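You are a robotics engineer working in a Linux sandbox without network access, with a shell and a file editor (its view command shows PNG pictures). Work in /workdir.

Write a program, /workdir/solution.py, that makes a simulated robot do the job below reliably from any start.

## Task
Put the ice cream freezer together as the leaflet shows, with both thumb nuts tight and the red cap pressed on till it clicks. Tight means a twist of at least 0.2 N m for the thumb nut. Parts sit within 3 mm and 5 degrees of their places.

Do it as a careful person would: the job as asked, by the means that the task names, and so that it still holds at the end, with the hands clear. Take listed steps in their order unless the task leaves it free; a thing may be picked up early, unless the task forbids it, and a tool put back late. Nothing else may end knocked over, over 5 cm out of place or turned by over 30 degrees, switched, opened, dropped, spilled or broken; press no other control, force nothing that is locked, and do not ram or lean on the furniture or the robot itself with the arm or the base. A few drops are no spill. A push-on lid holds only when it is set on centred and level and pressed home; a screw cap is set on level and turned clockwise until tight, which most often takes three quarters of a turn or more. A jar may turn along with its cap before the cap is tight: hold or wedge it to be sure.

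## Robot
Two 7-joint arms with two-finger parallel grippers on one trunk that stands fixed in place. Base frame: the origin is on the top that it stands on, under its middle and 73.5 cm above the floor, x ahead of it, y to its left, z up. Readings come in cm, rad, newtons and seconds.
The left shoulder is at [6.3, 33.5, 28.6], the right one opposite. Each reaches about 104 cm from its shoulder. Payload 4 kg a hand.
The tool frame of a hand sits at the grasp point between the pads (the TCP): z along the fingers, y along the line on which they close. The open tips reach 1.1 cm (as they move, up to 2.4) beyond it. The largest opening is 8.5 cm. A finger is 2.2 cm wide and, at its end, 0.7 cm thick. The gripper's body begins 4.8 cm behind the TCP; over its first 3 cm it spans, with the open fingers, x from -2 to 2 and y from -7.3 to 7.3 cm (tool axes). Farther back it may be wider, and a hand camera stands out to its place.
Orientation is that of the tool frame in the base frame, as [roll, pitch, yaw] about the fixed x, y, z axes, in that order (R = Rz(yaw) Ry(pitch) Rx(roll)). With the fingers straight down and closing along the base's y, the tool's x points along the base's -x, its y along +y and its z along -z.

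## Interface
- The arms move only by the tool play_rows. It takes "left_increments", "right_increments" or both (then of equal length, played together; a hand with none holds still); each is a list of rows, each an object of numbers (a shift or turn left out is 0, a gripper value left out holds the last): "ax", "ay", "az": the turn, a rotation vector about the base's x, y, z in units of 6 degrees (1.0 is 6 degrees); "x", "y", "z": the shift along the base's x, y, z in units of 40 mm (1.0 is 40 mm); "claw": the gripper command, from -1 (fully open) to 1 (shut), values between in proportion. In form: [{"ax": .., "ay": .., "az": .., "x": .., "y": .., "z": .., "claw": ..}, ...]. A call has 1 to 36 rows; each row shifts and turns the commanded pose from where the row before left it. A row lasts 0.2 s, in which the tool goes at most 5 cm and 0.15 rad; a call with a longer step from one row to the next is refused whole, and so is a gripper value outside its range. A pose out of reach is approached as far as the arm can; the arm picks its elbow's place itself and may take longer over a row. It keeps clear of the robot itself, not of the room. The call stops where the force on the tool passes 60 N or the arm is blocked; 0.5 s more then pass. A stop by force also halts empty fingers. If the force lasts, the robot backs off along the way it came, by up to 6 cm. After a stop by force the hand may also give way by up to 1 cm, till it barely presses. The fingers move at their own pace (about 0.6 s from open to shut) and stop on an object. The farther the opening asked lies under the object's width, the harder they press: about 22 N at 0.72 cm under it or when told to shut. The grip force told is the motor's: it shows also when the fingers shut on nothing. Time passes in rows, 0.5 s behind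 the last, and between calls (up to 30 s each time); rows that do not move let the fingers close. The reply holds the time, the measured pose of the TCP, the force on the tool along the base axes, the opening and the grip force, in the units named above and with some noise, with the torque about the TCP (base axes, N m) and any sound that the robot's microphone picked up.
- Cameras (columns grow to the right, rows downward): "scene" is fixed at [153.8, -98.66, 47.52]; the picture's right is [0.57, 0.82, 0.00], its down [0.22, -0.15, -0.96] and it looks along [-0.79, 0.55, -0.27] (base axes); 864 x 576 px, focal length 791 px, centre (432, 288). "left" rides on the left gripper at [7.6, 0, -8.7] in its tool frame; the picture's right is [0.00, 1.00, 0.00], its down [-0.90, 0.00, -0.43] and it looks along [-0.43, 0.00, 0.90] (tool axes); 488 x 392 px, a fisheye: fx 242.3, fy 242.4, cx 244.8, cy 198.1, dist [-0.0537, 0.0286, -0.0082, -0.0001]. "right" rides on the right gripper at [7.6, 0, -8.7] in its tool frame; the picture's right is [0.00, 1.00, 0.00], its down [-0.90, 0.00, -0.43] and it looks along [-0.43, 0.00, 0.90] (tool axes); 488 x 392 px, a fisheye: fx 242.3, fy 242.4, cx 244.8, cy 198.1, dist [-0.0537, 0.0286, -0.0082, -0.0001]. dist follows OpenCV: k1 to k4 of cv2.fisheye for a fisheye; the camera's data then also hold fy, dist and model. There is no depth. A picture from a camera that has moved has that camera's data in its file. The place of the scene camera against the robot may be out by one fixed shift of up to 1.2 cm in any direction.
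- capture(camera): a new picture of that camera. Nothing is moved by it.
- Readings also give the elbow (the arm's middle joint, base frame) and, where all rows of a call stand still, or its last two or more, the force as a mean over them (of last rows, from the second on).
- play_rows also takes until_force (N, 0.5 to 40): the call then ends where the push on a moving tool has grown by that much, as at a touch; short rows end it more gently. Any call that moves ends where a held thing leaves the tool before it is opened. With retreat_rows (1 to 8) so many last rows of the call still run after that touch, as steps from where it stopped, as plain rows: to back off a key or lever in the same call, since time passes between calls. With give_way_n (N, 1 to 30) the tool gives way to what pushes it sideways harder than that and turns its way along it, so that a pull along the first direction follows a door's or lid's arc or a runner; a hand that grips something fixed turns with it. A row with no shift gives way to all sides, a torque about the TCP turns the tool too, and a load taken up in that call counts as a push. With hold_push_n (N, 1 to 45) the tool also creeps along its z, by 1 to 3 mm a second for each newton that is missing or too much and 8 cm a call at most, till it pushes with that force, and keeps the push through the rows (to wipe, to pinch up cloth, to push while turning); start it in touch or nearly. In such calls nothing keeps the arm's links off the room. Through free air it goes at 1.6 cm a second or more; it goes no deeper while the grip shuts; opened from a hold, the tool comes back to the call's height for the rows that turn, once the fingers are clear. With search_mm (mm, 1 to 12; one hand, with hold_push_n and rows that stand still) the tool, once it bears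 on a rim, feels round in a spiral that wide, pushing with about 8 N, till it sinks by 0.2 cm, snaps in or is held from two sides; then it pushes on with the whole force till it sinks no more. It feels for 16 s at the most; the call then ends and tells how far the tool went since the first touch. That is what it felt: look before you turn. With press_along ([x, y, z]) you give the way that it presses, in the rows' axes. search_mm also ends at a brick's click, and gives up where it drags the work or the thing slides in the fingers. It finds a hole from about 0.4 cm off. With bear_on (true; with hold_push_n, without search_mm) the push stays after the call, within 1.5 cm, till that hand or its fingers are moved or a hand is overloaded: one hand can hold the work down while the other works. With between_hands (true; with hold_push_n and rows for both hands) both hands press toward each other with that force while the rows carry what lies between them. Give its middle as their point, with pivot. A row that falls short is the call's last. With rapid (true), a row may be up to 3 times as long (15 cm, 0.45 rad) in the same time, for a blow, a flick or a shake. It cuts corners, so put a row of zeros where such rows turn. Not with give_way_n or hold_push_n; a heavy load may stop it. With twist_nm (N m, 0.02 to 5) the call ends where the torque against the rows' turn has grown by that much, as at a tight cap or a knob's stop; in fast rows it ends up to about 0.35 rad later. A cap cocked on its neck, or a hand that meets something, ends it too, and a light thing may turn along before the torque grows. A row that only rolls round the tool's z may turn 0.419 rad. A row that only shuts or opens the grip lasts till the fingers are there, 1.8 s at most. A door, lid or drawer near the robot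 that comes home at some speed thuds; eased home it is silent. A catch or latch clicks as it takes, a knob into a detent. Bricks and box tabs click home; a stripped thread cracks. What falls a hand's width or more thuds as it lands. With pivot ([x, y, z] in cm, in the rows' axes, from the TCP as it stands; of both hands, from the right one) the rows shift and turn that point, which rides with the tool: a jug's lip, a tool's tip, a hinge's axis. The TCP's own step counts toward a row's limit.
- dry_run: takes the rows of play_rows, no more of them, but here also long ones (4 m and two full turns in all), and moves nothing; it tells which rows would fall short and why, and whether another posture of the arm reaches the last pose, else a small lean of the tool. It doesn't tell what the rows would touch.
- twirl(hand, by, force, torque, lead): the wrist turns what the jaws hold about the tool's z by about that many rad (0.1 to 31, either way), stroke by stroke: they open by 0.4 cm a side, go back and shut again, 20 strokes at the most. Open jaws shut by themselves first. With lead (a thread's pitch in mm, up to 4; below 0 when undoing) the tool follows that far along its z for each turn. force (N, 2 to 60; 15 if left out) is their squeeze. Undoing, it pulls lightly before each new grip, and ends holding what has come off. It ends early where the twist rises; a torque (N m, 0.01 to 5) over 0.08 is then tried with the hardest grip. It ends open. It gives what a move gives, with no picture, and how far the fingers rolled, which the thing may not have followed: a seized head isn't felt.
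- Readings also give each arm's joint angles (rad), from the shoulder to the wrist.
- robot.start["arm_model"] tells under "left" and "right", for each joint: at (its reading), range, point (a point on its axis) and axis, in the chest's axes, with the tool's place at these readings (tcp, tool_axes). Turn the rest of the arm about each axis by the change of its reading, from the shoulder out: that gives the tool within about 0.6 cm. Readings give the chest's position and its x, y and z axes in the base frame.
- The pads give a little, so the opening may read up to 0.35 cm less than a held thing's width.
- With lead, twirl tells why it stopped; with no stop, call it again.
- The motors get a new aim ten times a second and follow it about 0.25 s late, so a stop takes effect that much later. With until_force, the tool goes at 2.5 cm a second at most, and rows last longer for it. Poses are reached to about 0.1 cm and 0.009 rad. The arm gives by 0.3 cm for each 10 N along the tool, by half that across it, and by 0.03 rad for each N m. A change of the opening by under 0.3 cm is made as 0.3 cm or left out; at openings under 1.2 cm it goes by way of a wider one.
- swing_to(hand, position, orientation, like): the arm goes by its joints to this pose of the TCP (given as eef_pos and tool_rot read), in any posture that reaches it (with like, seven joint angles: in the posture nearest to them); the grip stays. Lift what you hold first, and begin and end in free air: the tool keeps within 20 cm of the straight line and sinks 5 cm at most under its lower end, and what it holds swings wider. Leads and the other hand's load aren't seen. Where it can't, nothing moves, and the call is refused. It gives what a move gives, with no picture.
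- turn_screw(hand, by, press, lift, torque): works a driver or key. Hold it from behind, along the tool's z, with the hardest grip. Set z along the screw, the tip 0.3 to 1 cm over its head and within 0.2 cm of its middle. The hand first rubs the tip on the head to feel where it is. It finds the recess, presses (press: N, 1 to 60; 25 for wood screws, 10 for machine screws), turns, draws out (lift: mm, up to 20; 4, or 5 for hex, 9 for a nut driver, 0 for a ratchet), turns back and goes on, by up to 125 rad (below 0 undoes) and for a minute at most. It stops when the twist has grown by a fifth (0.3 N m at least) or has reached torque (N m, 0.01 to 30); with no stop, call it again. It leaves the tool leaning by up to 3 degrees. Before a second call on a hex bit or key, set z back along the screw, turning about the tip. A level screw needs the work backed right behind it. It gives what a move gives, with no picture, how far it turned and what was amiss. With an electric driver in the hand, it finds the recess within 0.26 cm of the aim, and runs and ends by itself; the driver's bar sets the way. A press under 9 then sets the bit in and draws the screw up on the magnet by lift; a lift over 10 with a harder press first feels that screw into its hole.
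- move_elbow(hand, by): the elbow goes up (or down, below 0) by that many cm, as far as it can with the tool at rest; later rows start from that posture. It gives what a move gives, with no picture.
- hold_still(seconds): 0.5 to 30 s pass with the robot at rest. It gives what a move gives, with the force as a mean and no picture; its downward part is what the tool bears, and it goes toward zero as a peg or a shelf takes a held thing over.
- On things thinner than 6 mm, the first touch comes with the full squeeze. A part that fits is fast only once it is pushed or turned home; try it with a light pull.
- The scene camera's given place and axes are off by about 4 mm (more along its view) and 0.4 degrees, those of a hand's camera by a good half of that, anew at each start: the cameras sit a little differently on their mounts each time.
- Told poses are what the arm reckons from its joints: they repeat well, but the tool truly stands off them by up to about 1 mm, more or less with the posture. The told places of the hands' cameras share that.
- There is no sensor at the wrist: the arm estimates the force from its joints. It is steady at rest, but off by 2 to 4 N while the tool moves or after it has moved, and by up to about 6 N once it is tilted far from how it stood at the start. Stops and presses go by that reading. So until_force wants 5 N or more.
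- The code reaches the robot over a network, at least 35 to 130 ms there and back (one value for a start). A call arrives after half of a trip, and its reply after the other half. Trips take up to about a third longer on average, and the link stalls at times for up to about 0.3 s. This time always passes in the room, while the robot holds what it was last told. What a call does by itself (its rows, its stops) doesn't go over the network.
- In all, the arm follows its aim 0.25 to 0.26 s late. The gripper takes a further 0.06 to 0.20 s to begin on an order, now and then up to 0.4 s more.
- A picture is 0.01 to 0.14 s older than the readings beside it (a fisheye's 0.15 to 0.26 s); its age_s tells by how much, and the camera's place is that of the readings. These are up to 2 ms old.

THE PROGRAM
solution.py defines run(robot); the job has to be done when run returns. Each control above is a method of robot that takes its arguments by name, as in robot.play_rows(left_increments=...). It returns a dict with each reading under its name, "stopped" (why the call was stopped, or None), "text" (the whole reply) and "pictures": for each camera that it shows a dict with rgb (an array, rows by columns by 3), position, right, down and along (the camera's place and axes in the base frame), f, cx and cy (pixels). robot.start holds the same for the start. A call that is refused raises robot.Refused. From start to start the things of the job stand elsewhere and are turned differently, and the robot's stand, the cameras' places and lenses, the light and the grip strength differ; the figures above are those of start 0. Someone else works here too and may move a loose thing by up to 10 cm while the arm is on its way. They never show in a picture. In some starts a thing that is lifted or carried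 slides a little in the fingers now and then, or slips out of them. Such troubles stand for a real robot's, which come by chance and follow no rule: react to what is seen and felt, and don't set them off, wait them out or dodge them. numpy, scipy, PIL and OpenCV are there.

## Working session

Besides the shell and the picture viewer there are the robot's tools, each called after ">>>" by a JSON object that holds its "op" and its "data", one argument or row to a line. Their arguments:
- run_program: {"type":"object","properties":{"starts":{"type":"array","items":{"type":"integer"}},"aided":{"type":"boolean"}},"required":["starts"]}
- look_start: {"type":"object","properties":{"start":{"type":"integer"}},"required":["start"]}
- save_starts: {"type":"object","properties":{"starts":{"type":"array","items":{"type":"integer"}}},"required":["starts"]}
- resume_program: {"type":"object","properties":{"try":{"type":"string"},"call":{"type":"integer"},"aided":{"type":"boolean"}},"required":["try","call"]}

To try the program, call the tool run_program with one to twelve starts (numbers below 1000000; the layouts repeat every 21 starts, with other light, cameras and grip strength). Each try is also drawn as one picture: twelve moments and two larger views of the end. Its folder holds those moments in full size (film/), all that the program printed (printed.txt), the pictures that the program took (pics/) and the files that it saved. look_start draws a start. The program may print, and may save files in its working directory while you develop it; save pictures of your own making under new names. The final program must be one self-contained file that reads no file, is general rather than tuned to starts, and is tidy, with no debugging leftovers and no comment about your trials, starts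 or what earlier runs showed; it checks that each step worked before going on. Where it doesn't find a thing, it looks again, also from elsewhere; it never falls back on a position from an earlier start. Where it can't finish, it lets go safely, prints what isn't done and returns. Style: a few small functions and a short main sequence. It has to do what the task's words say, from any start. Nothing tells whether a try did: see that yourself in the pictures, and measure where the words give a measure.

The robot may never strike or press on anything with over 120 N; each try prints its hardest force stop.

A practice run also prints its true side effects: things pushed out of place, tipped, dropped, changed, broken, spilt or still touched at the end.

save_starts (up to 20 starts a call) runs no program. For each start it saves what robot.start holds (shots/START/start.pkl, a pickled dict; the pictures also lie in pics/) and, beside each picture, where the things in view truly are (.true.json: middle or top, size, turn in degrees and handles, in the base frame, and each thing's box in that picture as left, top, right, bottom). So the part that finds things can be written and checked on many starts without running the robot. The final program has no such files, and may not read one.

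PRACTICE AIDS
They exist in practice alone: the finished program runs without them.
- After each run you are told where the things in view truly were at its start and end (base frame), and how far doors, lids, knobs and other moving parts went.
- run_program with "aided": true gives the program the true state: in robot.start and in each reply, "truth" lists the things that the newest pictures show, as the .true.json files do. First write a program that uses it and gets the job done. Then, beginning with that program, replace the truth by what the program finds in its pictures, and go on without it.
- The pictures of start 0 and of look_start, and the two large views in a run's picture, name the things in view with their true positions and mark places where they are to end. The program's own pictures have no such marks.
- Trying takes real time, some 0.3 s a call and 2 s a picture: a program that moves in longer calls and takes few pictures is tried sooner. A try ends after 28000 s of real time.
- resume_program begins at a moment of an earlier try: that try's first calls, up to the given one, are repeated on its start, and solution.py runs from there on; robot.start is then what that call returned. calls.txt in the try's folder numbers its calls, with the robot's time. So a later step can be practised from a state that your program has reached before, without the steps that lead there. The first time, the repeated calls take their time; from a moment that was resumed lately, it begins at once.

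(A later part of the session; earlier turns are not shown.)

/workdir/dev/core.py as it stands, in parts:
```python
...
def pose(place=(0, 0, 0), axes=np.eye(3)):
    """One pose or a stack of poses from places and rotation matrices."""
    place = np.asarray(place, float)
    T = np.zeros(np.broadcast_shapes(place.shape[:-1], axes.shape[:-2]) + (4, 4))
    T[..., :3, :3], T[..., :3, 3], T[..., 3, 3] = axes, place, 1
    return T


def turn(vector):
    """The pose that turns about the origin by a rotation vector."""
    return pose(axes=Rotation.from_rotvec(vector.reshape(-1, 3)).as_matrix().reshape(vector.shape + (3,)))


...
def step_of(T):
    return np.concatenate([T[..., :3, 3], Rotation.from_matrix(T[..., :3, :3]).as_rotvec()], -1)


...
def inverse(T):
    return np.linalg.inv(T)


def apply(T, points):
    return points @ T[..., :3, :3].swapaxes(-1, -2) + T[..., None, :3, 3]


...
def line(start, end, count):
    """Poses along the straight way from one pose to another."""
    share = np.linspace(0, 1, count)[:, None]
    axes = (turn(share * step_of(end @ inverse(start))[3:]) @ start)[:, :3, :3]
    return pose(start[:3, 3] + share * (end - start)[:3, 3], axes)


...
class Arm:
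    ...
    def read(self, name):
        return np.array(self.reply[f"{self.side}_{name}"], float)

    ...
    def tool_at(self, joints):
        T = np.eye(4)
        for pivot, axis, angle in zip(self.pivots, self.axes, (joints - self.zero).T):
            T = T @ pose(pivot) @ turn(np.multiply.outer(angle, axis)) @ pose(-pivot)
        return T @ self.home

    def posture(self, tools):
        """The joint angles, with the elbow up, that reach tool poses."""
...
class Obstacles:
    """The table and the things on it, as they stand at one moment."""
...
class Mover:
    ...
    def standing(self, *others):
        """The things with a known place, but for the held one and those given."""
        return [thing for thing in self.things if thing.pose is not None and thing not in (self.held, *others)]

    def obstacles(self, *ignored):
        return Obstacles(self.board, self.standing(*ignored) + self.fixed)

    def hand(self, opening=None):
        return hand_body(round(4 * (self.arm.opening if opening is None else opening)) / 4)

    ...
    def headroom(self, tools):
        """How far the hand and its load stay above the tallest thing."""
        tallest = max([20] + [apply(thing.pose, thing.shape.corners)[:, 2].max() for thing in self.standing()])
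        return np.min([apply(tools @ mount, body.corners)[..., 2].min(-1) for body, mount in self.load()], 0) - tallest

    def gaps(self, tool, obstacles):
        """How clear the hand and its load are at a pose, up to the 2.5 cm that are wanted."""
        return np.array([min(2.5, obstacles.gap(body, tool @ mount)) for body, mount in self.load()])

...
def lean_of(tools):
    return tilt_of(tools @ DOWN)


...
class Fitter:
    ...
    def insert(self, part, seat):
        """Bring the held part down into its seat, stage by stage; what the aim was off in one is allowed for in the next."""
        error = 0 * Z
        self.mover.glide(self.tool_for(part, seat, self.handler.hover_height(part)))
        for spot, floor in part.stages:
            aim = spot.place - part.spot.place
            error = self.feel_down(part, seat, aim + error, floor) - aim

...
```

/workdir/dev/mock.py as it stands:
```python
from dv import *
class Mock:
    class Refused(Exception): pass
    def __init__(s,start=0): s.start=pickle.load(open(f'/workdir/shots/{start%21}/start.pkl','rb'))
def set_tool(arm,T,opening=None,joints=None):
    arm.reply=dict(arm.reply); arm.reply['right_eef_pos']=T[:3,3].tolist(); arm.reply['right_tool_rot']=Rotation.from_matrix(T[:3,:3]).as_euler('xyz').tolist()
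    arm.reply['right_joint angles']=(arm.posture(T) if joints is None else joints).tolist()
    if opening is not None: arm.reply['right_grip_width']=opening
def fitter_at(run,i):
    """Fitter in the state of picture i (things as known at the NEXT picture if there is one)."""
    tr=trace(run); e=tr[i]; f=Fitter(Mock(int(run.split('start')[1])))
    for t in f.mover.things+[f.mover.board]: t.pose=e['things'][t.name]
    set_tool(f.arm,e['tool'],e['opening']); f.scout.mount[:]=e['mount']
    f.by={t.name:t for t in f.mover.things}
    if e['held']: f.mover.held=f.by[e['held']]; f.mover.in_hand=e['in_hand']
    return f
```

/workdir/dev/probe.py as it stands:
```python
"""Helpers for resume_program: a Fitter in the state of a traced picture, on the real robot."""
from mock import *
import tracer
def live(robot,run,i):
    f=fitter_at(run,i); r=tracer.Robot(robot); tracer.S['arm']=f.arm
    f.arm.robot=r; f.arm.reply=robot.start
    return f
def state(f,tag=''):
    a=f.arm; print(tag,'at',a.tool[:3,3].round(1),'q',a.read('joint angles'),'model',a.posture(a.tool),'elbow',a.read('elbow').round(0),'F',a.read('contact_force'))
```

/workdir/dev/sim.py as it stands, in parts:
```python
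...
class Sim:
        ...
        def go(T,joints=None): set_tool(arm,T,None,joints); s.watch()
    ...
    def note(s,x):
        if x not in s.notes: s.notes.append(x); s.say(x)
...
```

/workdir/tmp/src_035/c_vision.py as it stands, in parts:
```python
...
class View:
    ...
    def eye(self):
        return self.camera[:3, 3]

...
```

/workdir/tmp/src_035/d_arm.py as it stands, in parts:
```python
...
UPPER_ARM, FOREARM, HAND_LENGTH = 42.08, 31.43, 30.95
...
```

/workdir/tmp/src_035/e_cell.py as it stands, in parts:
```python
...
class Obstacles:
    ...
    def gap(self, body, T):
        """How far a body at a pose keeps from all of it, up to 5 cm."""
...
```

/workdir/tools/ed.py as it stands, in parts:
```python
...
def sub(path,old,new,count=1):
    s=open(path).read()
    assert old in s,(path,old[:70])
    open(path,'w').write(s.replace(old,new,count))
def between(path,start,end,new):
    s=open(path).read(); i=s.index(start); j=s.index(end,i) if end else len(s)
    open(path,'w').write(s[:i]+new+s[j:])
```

>>> {"op": "resume_program", "data": {
  "try": "035_start42",
  "call": 530
}}

```text
start 42: the program ran to its end; ended at 1571 s after 14 calls; force stops 0; side effects: churn crank is still touched; churn bridge is still touched; picture: runs/036_start42/film.png
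truly, at the start (base frame, cm): pine freezer tub middle [51.0, -17.0, 10.0], turned 0.0 degrees; cream can middle [31.0, -12.5, 7.3], turned 179.0 degrees; dasher middle [19.3, -13.5, 10.3], turned 28.0 degrees; can lid middle [19.0, -30.6, 2.4], turned -67.0 degrees; top bridge middle [75.2, -21.8, 2.3], turned -21.0 degrees; freezer crank middle [89.8, -37.0, 1.6], turned 66.0 degrees; thumb nut middle [37.9, -37.4, 2.0], turned -167.0 degrees; thumb nut middle [79.1, -37.0, 2.0], turned -47.0 degrees; crank cap middle [33.2, -28.8, 2.1], turned -40.0 degrees; leaflet middle [64.3, 14.0, 13.3], turned -12.0 degrees; blue pastry board middle [51.0, -21.0, 0.6], turned 0.0 degrees; green cutting board middle [51.0, -11.5, -14.5], turned 0.0 degrees
truly, at the end (base frame, cm): pine freezer tub middle [50.8, -17.2, 10.0], turned -1.0 degrees; cream can middle [50.9, -17.2, 8.7], turned 127.0 degrees; dasher middle [50.9, -17.3, 12.1], turned 0.0 degrees; can lid middle [50.9, -17.3, 15.2], turned -57.0 degrees; top bridge middle [50.9, -17.3, 17.5], turned -1.0 degrees; freezer crank middle [70.0, -14.8, 15.2], turned 177.0 degrees; thumb nut middle [60.7, -17.5, 18.1], turned -154.0 degrees; thumb nut middle [40.9, -17.0, 18.1], turned -14.0 degrees; crank cap middle [33.2, -28.8, 2.1], turned -40.0 degrees; mill crank middle [43.0, 45.9, 39.7], turned to 0.0 degrees (shut 0.0, open 360.0); blue pastry board middle [51.0, -21.0, 0.6], turned 0.0 degrees; leaflet middle [64.3, 14.0, 13.3], turned -12.0 degrees; green cutting board middle [51.0, -11.5, -14.5], turned 0.0 degrees; hand coffee mill middle [43.0, 52.0, 26.5], turned -90.0 degrees
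truly, parts that move: mill crank turns from 0 (shut) to 360 (open) degrees: 0 at the start, 0 to 0 on the way, 0 at the end
 [ 76.4 -15.6   8.3] q [ 0.67  1.03  0.3   1.27  0.79  0.64 -1.47] model [ 0.52  1.02  0.    1.26  1.1   0.79 -1.63] elbow [ 35. -11.  50.] F [2.5 0.5 1.7]
 at [ 75.8 -16.4  14. ] q [ 0.65  0.92  0.28  1.29  0.77  0.7  -1.38] model [ 0.51  0.92  0.    1.28  1.03  0.83 -1.52] elbow [ 33. -13.  54.] F [2.5 1.5 1.7]
 at [ 75.1 -17.1  19.7] q [ 0.62  0.82  0.23  1.28  0.77  0.79 -1.31] model [ 0.5   0.82  0.    1.27  0.96  0.88 -1.41] elbow [ 32. -16.  57.] F [2.2 0.6 0.8]
 at [ 74.4 -17.6  25.6] q [ 0.6   0.73  0.2   1.25  0.73  0.87 -1.2 ] model [ 0.5   0.73  0.    1.24  0.88  0.94 -1.29] elbow [ 30. -17.  60.] F [2.8 0.7 0.7]
 at [ 73.8 -18.3  31.3] q [ 0.59  0.66  0.18  1.19  0.69  0.97 -1.1 ] model [ 0.5   0.66  0.    1.18  0.82  1.03 -1.16] elbow [ 28. -19.  62.] F [2.5 0.1 0.1]
 at [ 73.7 -18.4  32.2] q [ 0.58  0.65  0.17  1.18  0.69  0.99 -1.08] model [ 0.5   0.66  0.    1.17  0.81  1.04 -1.15] elbow [ 28. -19.  62.] F [2.6 0.8 0.4]
-
 at [ 71.6 -19.4  32.6] q [ 0.11  0.4  -0.18  1.65  0.56  0.3  -0.53] model [ 0.24  0.39  0.    1.65  0.32  0.27 -0.33] elbow [ 22. -32.  67.] F [ 2.2 -0.4  2.5]
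 at [ 69.6 -20.3  32.9] q [-0.81  0.83 -1.29  1.63  0.46  0.38  0.38] model [-0.11  0.45 -0.    1.66 -1.25  0.74  1.71] elbow [ 26. -56.  57.] F [ 1.4 -0.1  2.6]
 at [ 67.5 -21.4  33.3] q [-0.79  1.32 -1.68  1.23  0.44  1.05  1.01] model [-0.28  0.75 -0.    1.25 -1.15  1.43  1.95] elbow [ 34. -63.  40.] F [ 0.  -3.9  1.7]
 at [ 66.8 -21.7  33.4] q [-0.7   1.38 -1.73  1.02  0.41  1.31  1.19] model [-0.28  0.87 -0.    1.04 -1.13  1.64  1.97] elbow [ 37. -61.  37.] F [ 0.3 -3.   1.4]
-
 at [ 66.8 -19.5  27.9] q [-0.7   1.45 -1.68  1.11  0.43  1.2   1.22] model [-0.25  0.91 -0.    1.14 -1.13  1.55  2.08] elbow [ 37. -61.  34.] F [-1.1 -3.   2.9]
 at [ 66.9 -17.4  22.4] q [-0.69  1.53 -1.65  1.18  0.49  1.1   1.24] model [-0.22  0.97 -0.    1.21 -1.16  1.47  2.18] elbow [ 38. -61.  31.] F [-1.3 -2.4  2.3]
 at [ 67.  -15.4  17.2] q [-0.67  1.6  -1.6   1.2   0.52  1.04  1.28] model [-0.18  1.05 -0.    1.23 -1.19  1.41  2.26] elbow [ 38. -60.  28.] F [-0.9 -4.2  7.7]
stopped in row 2 (ri at [ 67.  -15.3  17.2] q [-0.67  1.6  -1.6   1.2   0.51  1.03  1.28] model [-0.18  1.05 -0.    1.23 -1.19  1.4   2.25] elbow [ 38. -60.  28.] F [ 0.6 -0.9  4.7]
the arm was stopped: stopped in row 2 (right hand): the forc

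elbow at [ 67.  -15.4  17.2] q [-0.27  1.06 -0.18  1.23 -1.06  1.32  2.22] model [-0.18  1.05 -0.    1.23 -1.19  1.41  2.26] elbow [ 41. -43.  49.] F [ 1.9 -0.7  6. ]
```

```bash
cd /workdir && cat > solution.py <<'E'
import sys; sys.path.insert(0,'/workdir/dev')
from probe import *
def run(robot):
    f=live(robot,'035_start45',25); state(f,'start')
    pickle.dump({k:v for k,v in robot.start.items() if k!='pictures'},open('/workdir/tmp/s45.pkl','wb'))
E
cd dev && cat > /tmp/t.py <<'E'
import sys; sys.path.insert(0,'/workdir/dev')
from mock import *
f=fitter_at('035_start42',106); a=f.arm
T=a.tool_at(np.array([-0.27,1.06,-0.18,1.23,-1.06,1.32,2.22])); print(T, np.degrees(lean_of(T)))
ob=f.mover.obstacles()
for dz in (0,-2,-4,-6,-8,-10): print(dz,f.mover.gaps(pose(dz*Z)@T,ob))
print([(t.name,t.centre) for t in f.mover.standing()])
E
python /tmp/t.py
```

```text
[[  0.03   1.     0.05  66.69]
 [  0.38  -0.05   0.92 -15.25]
 [  0.92  -0.01  -0.38  17.25]
 [  0.     0.     0.     1.  ]] 67.53352340809258
0 [-1.65  2.5 ]
-2 [-1.7  2.5]
-4 [-1.65  2.5 ]
-6 [-1.76  2.5 ]
-8 [-0.74  2.5 ]
-10 [1.02 1.76]
[('tub', array([ 50.85, -17.22,   9.96])), ('can', array([ 50.99, -17.24,   8.72])), ('dasher', array([ 51.07, -17.33,  12.  ])), ('lid', array([ 51.01, -17.29,  15.18])), ('bridge', array([ 50.92, -17.31,  17.45])), ('first thumb nut', array([ 40.93, -17.04,  18.12])), ('second thumb nut', array([ 60.74, -17.44,  18.13])), ('red cap', array([ 33.23, -28.83,   2.09]))]
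```

>>> {"op": "resume_program", "data": {
  "try": "035_start45",
  "call": 124
}}

```text
start 45: the program ran to its end; ended at 303 s after 0 calls; force stops 0; side effects: none; picture: runs/037_start45/film.png
truly, at the start (base frame, cm): pine freezer tub middle [48.6, -24.1, 10.0], turned 83.0 degrees; cream can middle [32.2, -10.1, 7.3], turned -3.0 degrees; dasher middle [1.5, -22.3, 2.0], turned -93.0 degrees; can lid middle [22.0, -31.3, 2.4], turned 0.0 degrees; top bridge middle [74.8, -18.5, 2.3], turned -143.0 degrees; freezer crank middle [64.9, -34.3, 4.1], turned -132.0 degrees; thumb nut middle [81.5, -38.6, 1.1], turned -46.0 degrees; thumb nut middle [90.3, -33.1, 0.8], turned -143.0 degrees; crank cap middle [32.6, -27.4, 2.1], turned -179.0 degrees; blue pastry board middle [51.0, -21.0, 0.6], turned 0.0 degrees
truly, at the end (base frame, cm): pine freezer tub middle [48.6, -24.1, 10.0], turned 83.0 degrees; cream can middle [48.5, -24.1, 8.7], turned -43.0 degrees; dasher middle [27.2, -14.7, 10.3], turned -148.0 degrees; can lid middle [22.0, -31.3, 2.4], turned 0.0 degrees; top bridge middle [74.8, -18.5, 2.3], turned -143.0 degrees; freezer crank middle [64.9, -34.3, 4.1], turned -132.0 degrees; thumb nut middle [81.5, -38.6, 1.1], turned -46.0 degrees; thumb nut middle [90.3, -33.1, 0.8], turned -143.0 degrees; crank cap middle [32.6, -27.4, 2.1], turned -179.0 degrees; mill crank middle [43.0, 45.9, 39.7], turned to 0.0 degrees (shut 0.0, open 360.0); blue pastry board middle [51.0, -21.0, 0.6], turned 0.0 degrees; hand coffee mill middle [43.0, 52.0, 26.5], turned -90.0 degrees; green cutting board middle [51.0, -11.5, -14.5], turned 0.0 degrees; grounds drawer middle [40.7, 52.0, 19.8], slid to -0.0 (shut 0.0, open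 8.0)
truly, parts that move: mill crank turns from 0 (shut) to 360 (open) degrees: 0 at the start, 0 to 0 on the way, 0 at the end; grounds drawer slides from 0 (shut) to 80 (open) mm: -0 at the start, -0 to -0 on the way, -0 at the end
start at [ 34.8 -19.2  17.7] q [ 2.53 -1.13  2.08  1.62  0.09  1.53  2.09] model [-0.01  0.84 -0.    1.59 -0.47  1.68  2.79] elbow [ 38. -53.  47.] F [-0.8  1.5  0.3]
```

```bash
cd /workdir && awk '/> fit crank/{f=1} /> fit red cap/{f=0} f' runs/035_start48/log.txt | cut -c1-185 | head -70
```

```text
[1324.5 1264 #449]  > fit crank
[1324.5 1264 #449]   > locate crank
[1359.0 1281 #460]    search q 0.66 fit 0.68/28 p86-88 crank [ 90.42 -35.53   1.26] tilt 84.8 yaw -79.1 | err [-0.08 -0.13 -0.04] true tilt 84 yaw -79.0
[1359.0 1281 #460]   choose_grasp (np.int64(3750), False) cost 5.4 lean 120 tool tilt 35 q [-0.2  1.3 -0.   0.7 -0.4  0.6  0.6]
[1359.0 1281 #460]   > pick crank
[1377.7 1288 #466]    track True fit 0.72/1 p89 crank [ 90.39 -35.54   1.26] tilt 84.8 yaw -79.1 | err [-0.11 -0.14 -0.04] true tilt 84 yaw -79.0
[1383.0 1290 #468]    lower short [0.04 0.01 0.11] F [-0.5  0.2 -0.1]
[1387.1 1294 #472]    gauge_load fits [0.61 0.63 0.68] p90 in hand [-3.57 -6.24  0.28] z [49.62  0.44] crank [ 90.44 -35.63   4.31] tilt 84.8 yaw -79.4 | err [-0.06 -0.13  0.01] true ti
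[1393.1 1297 #473]   pick opening 2.27
[1393.1 1297 #473]   > set_down
[1404.2 1304 #476]    follow [[73.0, -24.0, 17.0], [73.0, -15.0, 19.0], [73.0, -15.0, 10.0]]
[1411.6 1307 #477]    lower short [-0.02  0.1   0.1 ] F [1.6 1.8 3.3] part at [ 67.06 -13.22   2.04]
[1415.0 1309 #479]   > locate crank
[1415.0 1310 #479]    !  locate there is no free way for the arm
[1415.0 1310 #479]   > get_clear
[1419.4 1312 #481]   > locate crank
[1419.4 1313 #481]    !  locate there is no free way for the arm
[1419.4 1313 #481]   > get_clear
[1423.7 1314 #483]   > locate crank
[1423.7 1315 #483]    !  locate there is no free way for the arm
[1423.7 1315 #483]   > get_clear
[1428.2 1317 #485]   > locate crank
[1485.4 1343 #506]    search q 0.66 fit 0.68/28 p91-93 crank [ 71.07 -10.54   2.43] tilt 84.3 yaw -17.6 | err [ 0.07 -0.04 -0.07] true tilt 84 yaw -18.0
[1485.4 1343 #506]   choose_grasp (np.int64(4539), False) cost 4.2 lean 90 tool tilt 7 q [ 0.3  1.1  0.   1.  -0.1  1.1 -0.5]
[1485.4 1343 #506]   > pick crank
[1508.5 1352 #512]    track True fit 0.72/1 p94 crank [ 71.01 -10.58   2.43] tilt 84.3 yaw -17.6 | err [ 0.01 -0.08 -0.07] true tilt 84 yaw -18.0
[1514.0 1354 #514]    lower short [-0.01  0.03 -0.06] F [ 0.9 -0.7  0.5]
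[1517.8 1359 #518]    gauge_load fits [0.61 0.63 0.69] p95 in hand [-0.04  0.76  1.77] z [ -0.2 -57.3] crank [ 70.94 -10.67   5.45] tilt 84.2 yaw -17.4 | err [-0.06 -0.07 -0.05] true ti
[1523.9 1365 #520]   pick opening 1.6
[1523.9 1365 #520]   > set_down
[1531.9 1374 #523]    follow [[68.0, -24.0, 11.0], [68.0, -16.0, 13.0], [68.0, -16.0, 9.0]]
[1539.5 1380 #524]    lower short [ 0.   -0.02 -0.08] F [ 1.4  0.9 -0.7] part at [ 68.18 -15.22   2.85]
[1542.7 1382 #526]   > locate crank
[1565.3 1395 #539]    search q 0.63 fit 0.65/28 p96-98 crank [ 70.62 -11.56   2.41] tilt 83.8 yaw 19.0 | err [ 0.02 -0.06 -0.09] true tilt 84 yaw 19.0
[1565.3 1395 #539]   choose_grasp (np.int64(844), False) cost 8.4 lean 45 tool tilt 39 q [ 0.6  1.3  0.   0.7  0.6  1.5 -2. ]
[1565.3 1395 #539]   > pick crank
[1591.1 1406 #545]    track True fit 0.68/1 p99 crank [ 70.62 -11.52   2.41] tilt 83.8 yaw 18.9 | err [ 0.02 -0.02 -0.09] true tilt 84 yaw 19.0
[1596.4 1408 #547]    lower short [0.06 0.   0.12] F [-0.9 -1.1  0. ]
[1600.3 1414 #551]    gauge_load fits [0.66 0.67 0.67] p100 in hand [ 0.12 -0.1   3.58] z [-40.76  -0.24] crank [ 70.62 -11.49   5.21] tilt 83.9 yaw 19.0 | err [ 0.02  0.01 -0.19] true 
[1603.1 1416 #552]   pick opening 2.21
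[1603.1 1416 #552]   > set_down
[1611.7 1426 #555]    !  set_down the arm was stopped: stopped in row 3 (right hand): the force on the tool changed by as much as was asked; the commanded pose now lies on the row's lin
[1611.7 1426 #555]   > get_clear
[1613.5 1429 #556]    > set_down
[1618.4 1434 #557]     follow [[67.0, -14.0, 8.0]]
[1626.0 1438 #558]     lower short [ 0.06  0.07 -0.02] F [1.  0.4 2.1] part at [ 67.58 -11.93   1.23]
[1629.1 1439 #560]   > locate crank
[1629.1 1443 #560]    !  locate there is no free way for the arm
[1629.1 1443 #560]   > get_clear
[1636.0 1446 #562]   > locate crank
[1665.5 1461 #575]    search q 0.71 fit 0.71/28 p101-103 crank [ 70.54 -12.56   4.01] tilt 0.1 yaw -7.8 | err [ 0.04 -0.06 -0.09] true tilt 0 yaw -8.0
[1665.5 1461 #575]   choose_grasp (np.int64(216), True) cost 0.0 lean 0 tool tilt 0 q [ 0.3  1.1  0.   1.  -0.   1.1 -0.5]
[1665.5 1461 #575]   > pick crank
[1673.3 1465 #579]    track True fit 0.66/1 p104 crank [ 70.52 -12.55   4.01] tilt 0.1 yaw -7.8 | err [ 0.02 -0.05 -0.09] true tilt 0 yaw -8.0
[1678.8 1467 #581]    lower short [ 0.09 -0.01  0.06] F [ 0.3 -0.4 -0.4]
[1682.6 1471 #585]    gauge_load fits [0.34 0.46 0.52] p105 in hand [-0.02 -0.02  2.77] z [-0.85 -0.55] crank [ 70.56 -12.6    7.09] tilt 0.9 yaw -7.0 | err [ 0.06 -0.1   0.09] true til
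[1682.6 1473 #585]   pick opening 2.53
[1682.6 1473 #585]   > sight crank
[1682.6 1476 #586]       ~ play_rows [] stopped in row 8 (right hand): the held thing left the tool; the commanded pose is now the measured one
[1686.8 1476 #586]    !  sight it slipped out of the fingers
[1686.8 1476 #586]   > get_clear
[1690.0 1477 #588]   > locate crank
[1731.3 1496 #605]    search q 0.67 fit 0.68/28 p106-108 crank [ 67.79 -12.19   3.95] tilt 0.6 yaw -6.5 | err [ 0.09 -0.09 -0.15] true tilt 0 yaw -6.0
[1731.3 1496 #605]   choose_grasp (np.int64(216), True) cost 0.0 lean 0 tool tilt 0 q [ 0.3  1.   0.   1.1  0.   1.  -0.5]
[1731.3 1496 #605]   > pick crank
[1754.3 1505 #611]    track True fit 0.63/1 p109 crank [ 67.71 -12.21   3.95] tilt 0.0 yaw -6.5 | err [ 0.01 -0.11 -0.15] true tilt 0 yaw -6.0
[1759.6 1507 #613]    lower short [-0.04  0.02 -0.03] F [-0.4 -1.5 -0.1]
[1763.7 1511 #617]    gauge_load fits [0.38 0.4  0.55] p110 in hand [ 0.09 -0.    2.63] z [-0.44 -0.76] crank [ 67.73 -12.29   7.07] tilt 0.8 yaw -6.4 | err [ 0.03 -0.09  0.07] true til
[1767.2 1513 #618]   pick opening 2.53
[1767.2 1513 #618]   > sight crank
```

```bash
cd /workdir && cat dev/sim.py tools/simall.sh tools/ed.py
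```

```text
"""Kinematic stand-in: true poses instead of vision. sim.py MODE first last"""
import sys,json,core,traceback,warnings; warnings.simplefilter("ignore")
from mock import *
from collect import from_truth
def rest(shape,T,board,rng):
    pts=shape.cloud[::max(1,len(shape.cloud)//500)]; pts=np.vstack([pts,shape.corners]); com=shape.skin.mean(0)
    def drop(Ts):
        P=apply(Ts,pts); return pose((ground_height(board,P)-P[...,2]).max(-1)[...,None]*Z)@Ts
    h=lambda Ts: apply(Ts,com[None])[...,0,2]
    T=drop(T); sc=0.05
    for _ in range(400):
        c=apply(T,com[None])[0]; a=around(24,rng.random())
        C=drop(pose(c)@turn(sc*np.column_stack([np.cos(a),np.sin(a),0*a]))@pose(-c)@T); k=h(C).argmin()
        if h(C)[k]<h(T)-1e-5: T=C[k]
        else:
            sc/=2
            if sc<0.002: break
    return drop(level(T)) if tilt_of(T)<0.03 else T
def layout(n,rng):
    th=json.load(open(f'/workdir/shots/{n}/pics/000_scene.true.json'))['things']; out={}; nuts=['first thumb nut','second thumb nut']
    for side in ('right','left'): th+=[t for t in json.load(open(f'/workdir/shots/{n}/pics/000_{side}.true.json'))['things'] if not any(u['name']==t['name'] and u.get('centre')==t.get('centre') for u in th)]
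    for t in th:
        name=next((k for k,v in NAMES.items() if t['name'].startswith(v)),None) or (nuts.pop(0) if t['name'].startswith('thumb') else None)
        if name: out[name]=pose(t['centre'])@turn(np.radians(t['yaw'])*Z)@turn(np.radians(t['tilt'])*X)@(turn(rng.uniform(0,7)*Z) if name=='dasher' and t['tilt']>20 else pose())@pose(-SHAPE[name].middle)
    if 'board' not in out: out['board']=pose((52,-20.5,0))
    board=Thing('board',BOARD,out['board'])
    runs=sorted(glob.glob(f'/workdir/runs/03[1-9]_start{n}/trace.pkl'))
    for k in list(out):
        if k!='board' and tilt_of(out[k])>0.02:
            out[k]=rest(SHAPE[k],out[k],board,rng)
            if runs:
                for e in trace(runs[0].split('/')[-2]):
                    T=e['things'][k]
                    if T is not None and not e['held']==k and np.linalg.norm(apply(T,SHAPE[k].middle[None])-apply(out[k],SHAPE[k].middle[None]))<1.5 and tilt_of(T)>0.1: best=T
                out[k]=locals().get('best',out[k]); best=None if 0 else out[k]; del best
    return out
class Sim:
    def __init__(s,n,world,rng,verbose=False):
        s.f=f=Fitter(Mock(n)); s.world=world; s.rng=rng; s.notes=[]; s.v=verbose; s.picks=0; s.target=None; s.worst={}
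        s.by={t.name:t for t in f.mover.things+[f.mover.board]}
        for k,t in s.by.items(): t.pose=world.get(k)
        arm,sc,h,m=f.arm,f.scout,f.handler,f.mover
        arm.reply=dict(arm.reply,stopped=None,text=''); set_tool(arm,pose((35,-25,34))@DOWN,8.5)
        def go(T,joints=None): set_tool(arm,T,None,joints); s.watch()
        def call(control,**k):
            if control=='play_rows':
                for r in k['right_increments']:
                    if 'claw' in r:
                        o=(1-r['claw'])/2*8.5; arm.reply['right_grip_width']=s.width if o<0.1 and s.target else o; continue
                    T=arm.tool; T=pose(T[:3,3]+4*np.array([r['x'],r['y'],r['z']]),(turn(np.radians(6*np.array([r['ax'],r['ay'],r['az']])))@T)[:3,:3])
                    q=arm.posture(T); old=arm.read('joint angles'); 
                    if np.abs(q-old).max()>1.5:
                        for alt in (q+[0,0,0,0,a*np.pi,-2*q[5]*(a%2),b*np.pi] for a in (-2,-1,0,1,2) for b in (-2,-1,0,1,2) if (a+b)%2==0):
                            if np.abs(alt-old).max()<np.abs(q-old).max(): q=alt
                    if q[3]<0.05: s.note('overreach')
                    if (np.abs(q)>arm.limits[:,1]+0.02).any(): s.note(f'joint limit {np.flatnonzero(np.abs(q)>arm.limits[:,1]+0.02)}')
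                    go(T,q)
            if control=='swing_to':
                for q in np.linspace(arm.read('joint angles'),k['like'],8)[1:]: go(arm.tool_at(q),q)
                go(pose(k['position'],Rotation.from_euler('xyz',k['orientation']).as_matrix()),np.array(k['like']))
            if control=='twirl':
                s.note(f'twirl tilt {np.degrees(lean_of(arm.tool)):.0f}') if lean_of(arm.tool)>0.01 else 0
                return 'rose to the torque'
            return ''
        arm.call=call
        class V:
            def __init__(v): v.eye=apply(arm.tool,CAMERA[None])[0]
        sc.snap=lambda: V()
        sc.search=lambda t,views,near=None,**k: (0.7,world[t.name])
        def track(t,*a,**k): sc.update(t,world[t.name]); return True
        sc.track=track; sc.gauge_load=lambda *a,**k: None
        pick,release,lower=h.pick,h.release,h.lower
        def pick2(part,k):
            s.target,s.width=part,part.widths[k]; s.picks+=1
            s.say(f'pick {part.name} at {part.centre.round(0)} tilt {np.degrees(tilt_of(part.pose)):.0f} k {k} cost {part.costs[k]:.1f} w {part.widths[k]} lean {np.degrees(lean_of(part.grasps[k])):.0f} tool {np.degrees(lean_of(part.pose@part.grasps[k])):.0f}')
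            try: pick(part,k)
            finally: s.target=None
        def release2():
            part=m.held; release()
            if part:
                world[part.name]=part.pose=part.pose if f.lies_in_seat(part) and 0 else part.pose
                if abs(part.pose[2,3]-f.tub.pose[2,3]-part.height)<0.7 and np.linalg.norm((part.pose-part.seats(f.tub)[0])[:2,3])<0.5: world[part.name]=part.pose=pose((f.tub.pose[2,3]+part.height-part.pose[2,3])*Z)@part.pose
                else:
                    s.say(f'  set down at {part.centre.round(0)} tilt {np.degrees(tilt_of(part.pose)):.0f} foot {apply(part.pose,part.shape.corners)[:,2].min():.1f} tool {np.degrees(lean_of(arm.tool)):.0f}')
                    world[part.name]=rest(part.shape,part.pose,m.board,rng)
        h.pick,h.release=pick2,release2
        seated,tighten=f.check_seated,f.tighten; s.rise=0
        def check(part):
            world[part.name]=pose((f.tub.pose[2,3]+part.height+s.rise-world[part.name][2,3])*Z)@world[part.name]
            return seated(part)
        def tighten2(nut):
            s.rise=-0.7
            try: return tighten(nut)
            finally: s.rise=0
        f.check_seated,f.tighten=check,tighten2
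        follow=m.follow
        def follow2(legs):
            if m.held and legs:
                top=max(l[2,3] for l in legs if l.ndim==2) if any(l.ndim==2 for l in legs) else 99; sw=sum(l.ndim==1 for l in legs)
                ex=max([m.exposure(l).max() for l in legs[:-1] if l.ndim==2]+[0]); s.say(f'  carry top {top:.0f} swings {sw} exposure {ex:.0f}')
                s.carries.append(('M' if m.headroom(legs[-1] if legs[-1].ndim==2 else arm.tool_at(legs[-1]))>-4 else 'h' if sw or top>arm.tool[2,3]+16 else 'l')+'~'*sw)
            follow(legs)
        m.follow=follow2
        clicks=iter([False]+[True]*99); f.has_clicked=lambda: next(clicks)
        core.print=lambda x: s.note('! '+x)
    def say(s,x):
        s.story.append(x)
        if s.v: print('     ',x,flush=True)
    story=[]
    def note(s,x):
        if x not in s.notes: s.notes.append(x); s.say(x)
    def watch(s):
        arm,m=s.f.arm,s.f.mover; T=arm.tool; q=arm.read('joint angles')
        wrist=T[:3,3]-HAND_LENGTH*T[:3,2]
        if wrist[2]<32:
            elbow=arm.shoulder+UPPER_ARM*np.array([np.sin(q[1])*np.cos(q[0]),np.sin(q[1])*np.sin(q[0]),np.cos(q[1])]); P=np.linspace(wrist,elbow,10)
            g=min(np.linalg.norm(apply(t.pose,t.shape.cloud[::4])[:,None]-P,axis=2).min() for t in m.standing())-5
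            if g<0.5: s.note('forearm close')
    def mount(s,names):
        for p in s.f.parts:
            if p.name in names: p.pose=s.world[p.name]=pose(-0.7*(p.shape is NUT)*Z)@p.seats(s.f.tub)[0]; p.mounted=True
    def fit(s,part):
        s.story=[]; s.notes=[]; s.picks=0; s.carries=[]
        try: s.f.fit(part); return True
        except (Failure,Trouble) as e: s.note(f'FAIL {e}'); return False
def whole(n,v):
    rng=np.random.default_rng(n); s=Sim(n,layout(n,rng),rng,v); t0=time.time(); out=[]
    for k,p in enumerate(s.f.parts):
        if p.pose is None: s.mount([p.name]); out.append(f'{p.name[:6]}:?'); continue
        ok=s.fit(p); out.append(f'{p.name[:3]}:{"".join(s.carries)}'+(str(s.notes) if s.notes else ''))
        if not ok: s.f.mover.held=None; s.mount([p.name]); set_tool(s.f.arm,pose((35,-25,34))@DOWN,8.5)
    print(n,' '.join(out),f'{time.time()-t0:.0f}s',flush=True)
def random_case(seed,v,only=None):
    rng=np.random.default_rng(seed); n=seed%21; W=layout(n,rng); s=Sim(n,W,rng,v); t0=time.time(); k=rng.integers(8) if only is None else only; p=s.f.parts[k]; s.mount([q.name for q in s.f.parts[:k]])
    if p.pose is None: return
    for _ in range(200):
        c=p.centre+rng.random()*(s.f.tub.centre-p.centre)*rng.integers(2)+np.append(rng.uniform(-8,8,2),0)
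        R=pose(axes=Rotation.random(1,rng).as_matrix()[0]) if rng.random()<0.6 else turn(rng.uniform(0,7)*Z)
        T=rest(p.shape,pose(c)@R@pose(-p.shape.middle),s.f.mover.board,rng); P=apply(T,p.shape.cloud)
        if -39<c[1]<-3 and -5<c[0]<95 and min(t.shape.distance(apply(inverse(t.pose),P)).min() for t in s.f.scout.others(p))>0.3 and np.linalg.norm((c-s.f.tub.centre)[:2])>9: break
    else: return
    W[p.name]=p.pose=T; d=f'{seed} L{n} {p.name} at {p.centre.round(0)} tilt {np.degrees(tilt_of(T)):.0f}'
    ok=s.fit(p); print('ok  ' if ok else 'FAIL',d,''.join(s.carries),[x[:60] for x in s.notes if not x.startswith('FAIL')],f'{time.time()-t0:.0f}s',flush=True)
if __name__=='__main__':
    mode=sys.argv[1]; ids=eval(sys.argv[2]); v=len(sys.argv)>3
    for i in ids:
        try: whole(i,v) if mode=='whole' else random_case(i,v,None if mode=='random' else int(mode))
        except Exception: print(i,traceback.format_exc()[-500:]); break
cd /workdir/dev; export OMP_NUM_THREADS=1
python sim.py $1 "range($2,$3,2)" > /tmp/r1.txt & python sim.py $1 "range($2+1,$3,2)" > /tmp/r2.txt; wait; cat /tmp/r1.txt /tmp/r2.txt > /tmp/r.txt
a,b,c,d,e,f,g,h=['/workdir/src/'+n for n in ('a_geometry.py','b_parts.py','c_vision.py','d_arm.py','e_cell.py','f_scout.py','g_hand.py','h_job.py')]
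def sub(path,old,new,count=1):
    s=open(path).read()
    assert old in s,(path,old[:70])
    open(path,'w').write(s.replace(old,new,count))
def between(path,start,end,new):
    s=open(path).read(); i=s.index(start); j=s.index(end,i) if end else len(s)
    open(path,'w').write(s[:i]+new+s[j:])
```

```bash
cd /workdir && awk '/> fit crank/{f=1} /> fit red cap/{f=0} f' runs/035_start48/log.txt | cut -c1-185 | sed -n '71,90p'; grep "track.* tub" runs/035_start48/log.txt | awk '{print $1,$2,$3,$4, $(NF-16),$(NF-15),$(NF-14),$(NF-13),$(NF-12),$(NF-11),$(NF-10),$NF}' | tail -14
cd dev && cat > /tmp/t.py <<'E'
import sys; sys.path.insert(0,'/workdir/dev')
from mock import *
f=fitter_at('035_start42',106); a=f.arm
def follow(q,T,W=np.ones(7)):
    for _ in range(6):
        Ts=a.tool_at(np.vstack([q,q+1e-4*np.eye(7)])); err=lambda A,B: np.concatenate([(A-B)[...,:3,3],step_of(A@inverse(B))[...,3:]],-1)
        J=(err(Ts[1:],Ts[0])/1e-4).T; q=q+W*(np.linalg.pinv(J*W)@err(T,Ts[0]))
    return q
for q0,q1 in (([0.58,0.65,0.17,1.18,0.69,0.99,-1.08],[-0.7,1.38,-1.73,1.02,0.41,1.31,1.19]),([0.67,1.03,0.3,1.27,0.79,0.64,-1.47],[0.58,0.65,0.17,1.18,0.69,0.99,-1.08])):
  for W in (np.ones(7),np.array([1,1,1,1,.7,.7,.7])):
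    q=np.array(q0)
    for T in line(a.tool_at(q),a.tool_at(np.array(q1)),40): q=follow(q,T,W)
    print(q,q1)
E
python /tmp/t.py
```

```text
[1778.5 1520 #621]    follow [[68.0, -21.0, 27.0], [50.0, -21.0, 27.0], [50.0, -17.0, 25.0]]
[1784.4 1525 #627]    gauge_load fits [0.37 0.38 0.49] p112 in hand [ 0.16 -0.01  2.52] z [ 1.15 -0.49] crank [ 54.06 -13.58  25.44] tilt 1.3 yaw -5.0 | err [ 0.06 -0.08  0.14] true til
[1784.4 1526 #627]    track False fit 0.22/21 p112 tub [ 50.43 -16.68   9.96] tilt 0.1 yaw -5.2 | err [ 1.73  0.02 -0.04] true tilt 0 yaw -9.0
[1784.4 1526 #627]    > locate tub
[1790.9 1531 #628]     follow [[43.0, -17.0, 32.0]]
[1796.2 1535 #631]     follow [[37.0, -26.0, 28.0]]
[1803.8 1541 #634]     follow [[45.0, -9.0, 27.0]]
[1804.9 1543 #636]     search q 0.64 fit 0.64/4 p113-115 tub [ 48.69 -16.73   9.96] tilt 0.0 yaw 171.1 | err [-0.01 -0.03 -0.04] true tilt 0 yaw -9.0
[1804.9 1543 #636]    !  sight the tub was not where it had been
[1804.9 1543 #636]   > get_clear
[1807.4 1544 #637]    > set_down
[1826.5 1555 #640]     follow [[45.0, -8.0, 39.0], [29.0, -14.0, 17.0], [29.0, -14.0, 8.0]]
[1834.1 1559 #641]     lower short [0.06 0.03 0.01] F [-0.1 -0.5  1.6] part at [ 28.77 -13.58   1.34]
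[1837.3 1561 #643]   > locate crank
[1853.3 1570 #654]    search q 0.68 fit 0.70/28 p116-118 crank [ 25.79 -13.81   3.97] tilt 0.2 yaw -176.9 | err [-0.01 -0.01 -0.13] true tilt 0 yaw -177.0
[1853.3 1570 #654]   choose_grasp (np.int64(216), True) cost 0.0 lean 0 tool tilt 0 q [0.7 0.5 0.  2.3 0.  0.3 2.5]
[1853.3 1570 #654]   > pick crank
[1874.6 1578 #660]    track True fit 0.64/1 p119 crank [ 25.79 -13.79   3.97] tilt 0.1 yaw -176.9 | err [-0.01  0.01 -0.13] true tilt 0 yaw -177.0
[1879.7 1580 #662]    lower short [-0.01  0.03 -0.02] F [1.1 0.1 0.3]
[1883.7 1584 #666]    gauge_load fits [0.37 0.38 0.49] p120 in hand [ 0.03 -0.02  2.64] z [-0.1  -0.12] crank [ 25.76 -13.75   7.1 ] tilt 0.4 yaw -177.2 | err [ 0.06 -0.05 -0.  ] true t
[ 748.1 835 #336] -16.67 9.96] tilt 0.1 yaw -2.5 | -2.0
[ 748.1 836 #336] -16.68 9.96] tilt 0.1 yaw -2.5 | -2.0
[ 776.7 854 #353] -16.72 9.96] tilt 0.1 yaw -2.5 | -2.0
[ 997.0 1026 #377] 50.55 -16.58 9.96] tilt 0.1 yaw -3.5 -5.0
[1073.2 1075 #408] track -16.6 9.96] tilt 0.1 yaw -4.7 | -5.0
[1073.2 1075 #408] track -16.55 9.96] tilt 0.1 yaw -4.6 | -5.0
[1101.1 1095 #425] track -16.63 9.96] tilt 0.1 yaw -4.8 | -5.0
[1324.5 1264 #449] track -16.68 9.96] tilt 0.1 yaw -5.2 | -6.0
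[1784.4 1526 #627] track -16.68 9.96] tilt 0.1 yaw -5.2 | -9.0
[1907.3 1600 #675] track -16.71 9.96] tilt 0.0 yaw -8.8 | -9.0
[1932.0 1613 #689] track -16.73 9.96] tilt 0.0 yaw -8.7 | -9.0
[2170.0 1732 #789] track -16.71 9.96] tilt 0.0 yaw -8.6 | -9.0
[2191.2 1748 #803] track -16.72 9.96] tilt 0.1 yaw -8.7 | -9.0
[2223.0 1768 #822] track -16.72 9.96] tilt 0.1 yaw -8.7 | -9.0
[-0.7   1.38 -1.73  1.02  0.41  1.31  1.19] [-0.7, 1.38, -1.73, 1.02, 0.41, 1.31, 1.19]
[-0.66  1.5  -2.    1.02  0.7   1.39  1.04] [-0.7, 1.38, -1.73, 1.02, 0.41, 1.31, 1.19]
[ 0.59  0.65  0.18  1.18  0.68  0.99 -1.08] [0.58, 0.65, 0.17, 1.18, 0.69, 0.99, -1.08]
[ 0.56  0.65  0.13  1.18  0.72  1.   -1.1 ] [0.58, 0.65, 0.17, 1.18, 0.69, 0.99, -1.08]
```

```bash
cd /workdir && python - <<'E'
import sys; sys.path.insert(0,'tools')
from ed import *
p='/workdir/dev/sim.py'
between(p,"                    q=arm.posture(T); old=arm.read","                    if q[3]<0.05","""                    q=minnorm(arm,arm.read('joint angles'),T)
                    if abs(q[2])>0.9: s.note('drift')
""")
sub(p,"class Sim:","""def minnorm(arm,q,T):
    for _ in range(3):
        Ts=arm.tool_at(q+np.vstack([np.zeros(7),1e-4*np.eye(7)])); st=step_of(inverse(Ts[0])@np.concatenate([Ts[1:],T[None]]))
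        d=np.linalg.lstsq(st[:7].T/1e-4,st[7],rcond=None)[0]; q=q+d*min(1,0.5/max(np.abs(d).max(),1e-9))
    return q
def links(arm,q):
    T=np.eye(4); out=[]
    for k,(pivot,axis,angle) in enumerate(zip(arm.pivots,arm.axes,q-arm.zero)):
        if k in (3,5): out.append(apply(T,pivot[None])[0])
        T=T@pose(pivot)@turn(angle*axis)@pose(-pivot)
    return out
class Sim:""")
sub(p,"            if control=='twirl':","""            if control=='move_elbow':
                q=arm.read('joint angles'); s.elbows+=1
                for _ in range(60):
                    Ts=arm.tool_at(q+np.vstack([np.zeros(7),1e-4*np.eye(7)])); n=np.linalg.svd(step_of(inverse(Ts[0])@Ts[1:]).T)[2][-1]
                    c=max((minnorm(arm,q+sg*0.08*n,arm.tool) for sg in (1,-1)),key=lambda c:links(arm,c)[0][2])
                    if links(arm,c)[0][2]<links(arm,q)[0][2]+0.05: break
                    q=c
                go(arm.tool,q)
            if control=='twirl':""")
sub(p,"    story=[]\n","    story=[]; elbows=0\n")
between(p,"            elbow=arm.shoulder+UPPER_ARM","            g=min(","            P=np.linspace(wrist,links(arm,q)[0],10)\n")
sub(p,"            if g<0.5: s.note('forearm close')","""            if g<0.5: s.note('forearm close')
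        if m.headroom(T)<0 and not s.target and not s.near:
            g=Obstacles(m.board,[t for t in m.standing() if t is not s.part]+m.fixed).gap(m.hand(),T)
            if g<-0.15: s.note('HAND HITS')""")
sub(p,"    story=[]; elbows=0\n","    story=[]; elbows=0; near=False; part=None\n")
sub(p,"s.picks=0; s.carries=[]","s.picks=0; s.carries=[]; s.part=part")
sub(p,"f'{time.time()-t0:.0f}s',flush=True)\ndef random_case","f'elbows {s.elbows} {time.time()-t0:.0f}s',flush=True)\ndef random_case")
E
cd dev; export OMP_NUM_THREADS=1; (timeout 500 python sim.py whole "[0,3,8]" > /tmp/a.txt & timeout 500 python sim.py whole "[4,6]" > /tmp/b.txt; wait); cut -c1-600 /tmp/a.txt /tmp/b.txt
```

```text
0 can:M das:M lid:lM bri:M fir:M sec:M cra:h~~~lM['HAND HITS', 'drift'] red:M['HAND HITS'] elbows 0 17s
3 can:M das:hM['drift', '! dasher: there is no free way for the arm; trying again'] lid:lM bri:M fir:M sec:lM['drift', '! second thumb nut: there is no free way for the arm; trying again'] cra:M red:M['HAND HITS'] elbows 0 17s
8 can:M das:M lid:lM bri:lM fir:M sec:M cra:M red:M['HAND HITS'] elbows 0 13s
4 can:M das:M lid:lM bri:M fir:lM['HAND HITS'] sec:M cra:lM red:M['HAND HITS'] elbows 0 16s
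6 can:M das:M lid:M bri:M fir:M sec:M cra:llM['drift', 'HAND HITS', '! crank: there is no free way for the arm; trying again'] red:M['HAND HITS'] elbows 0 27s
```

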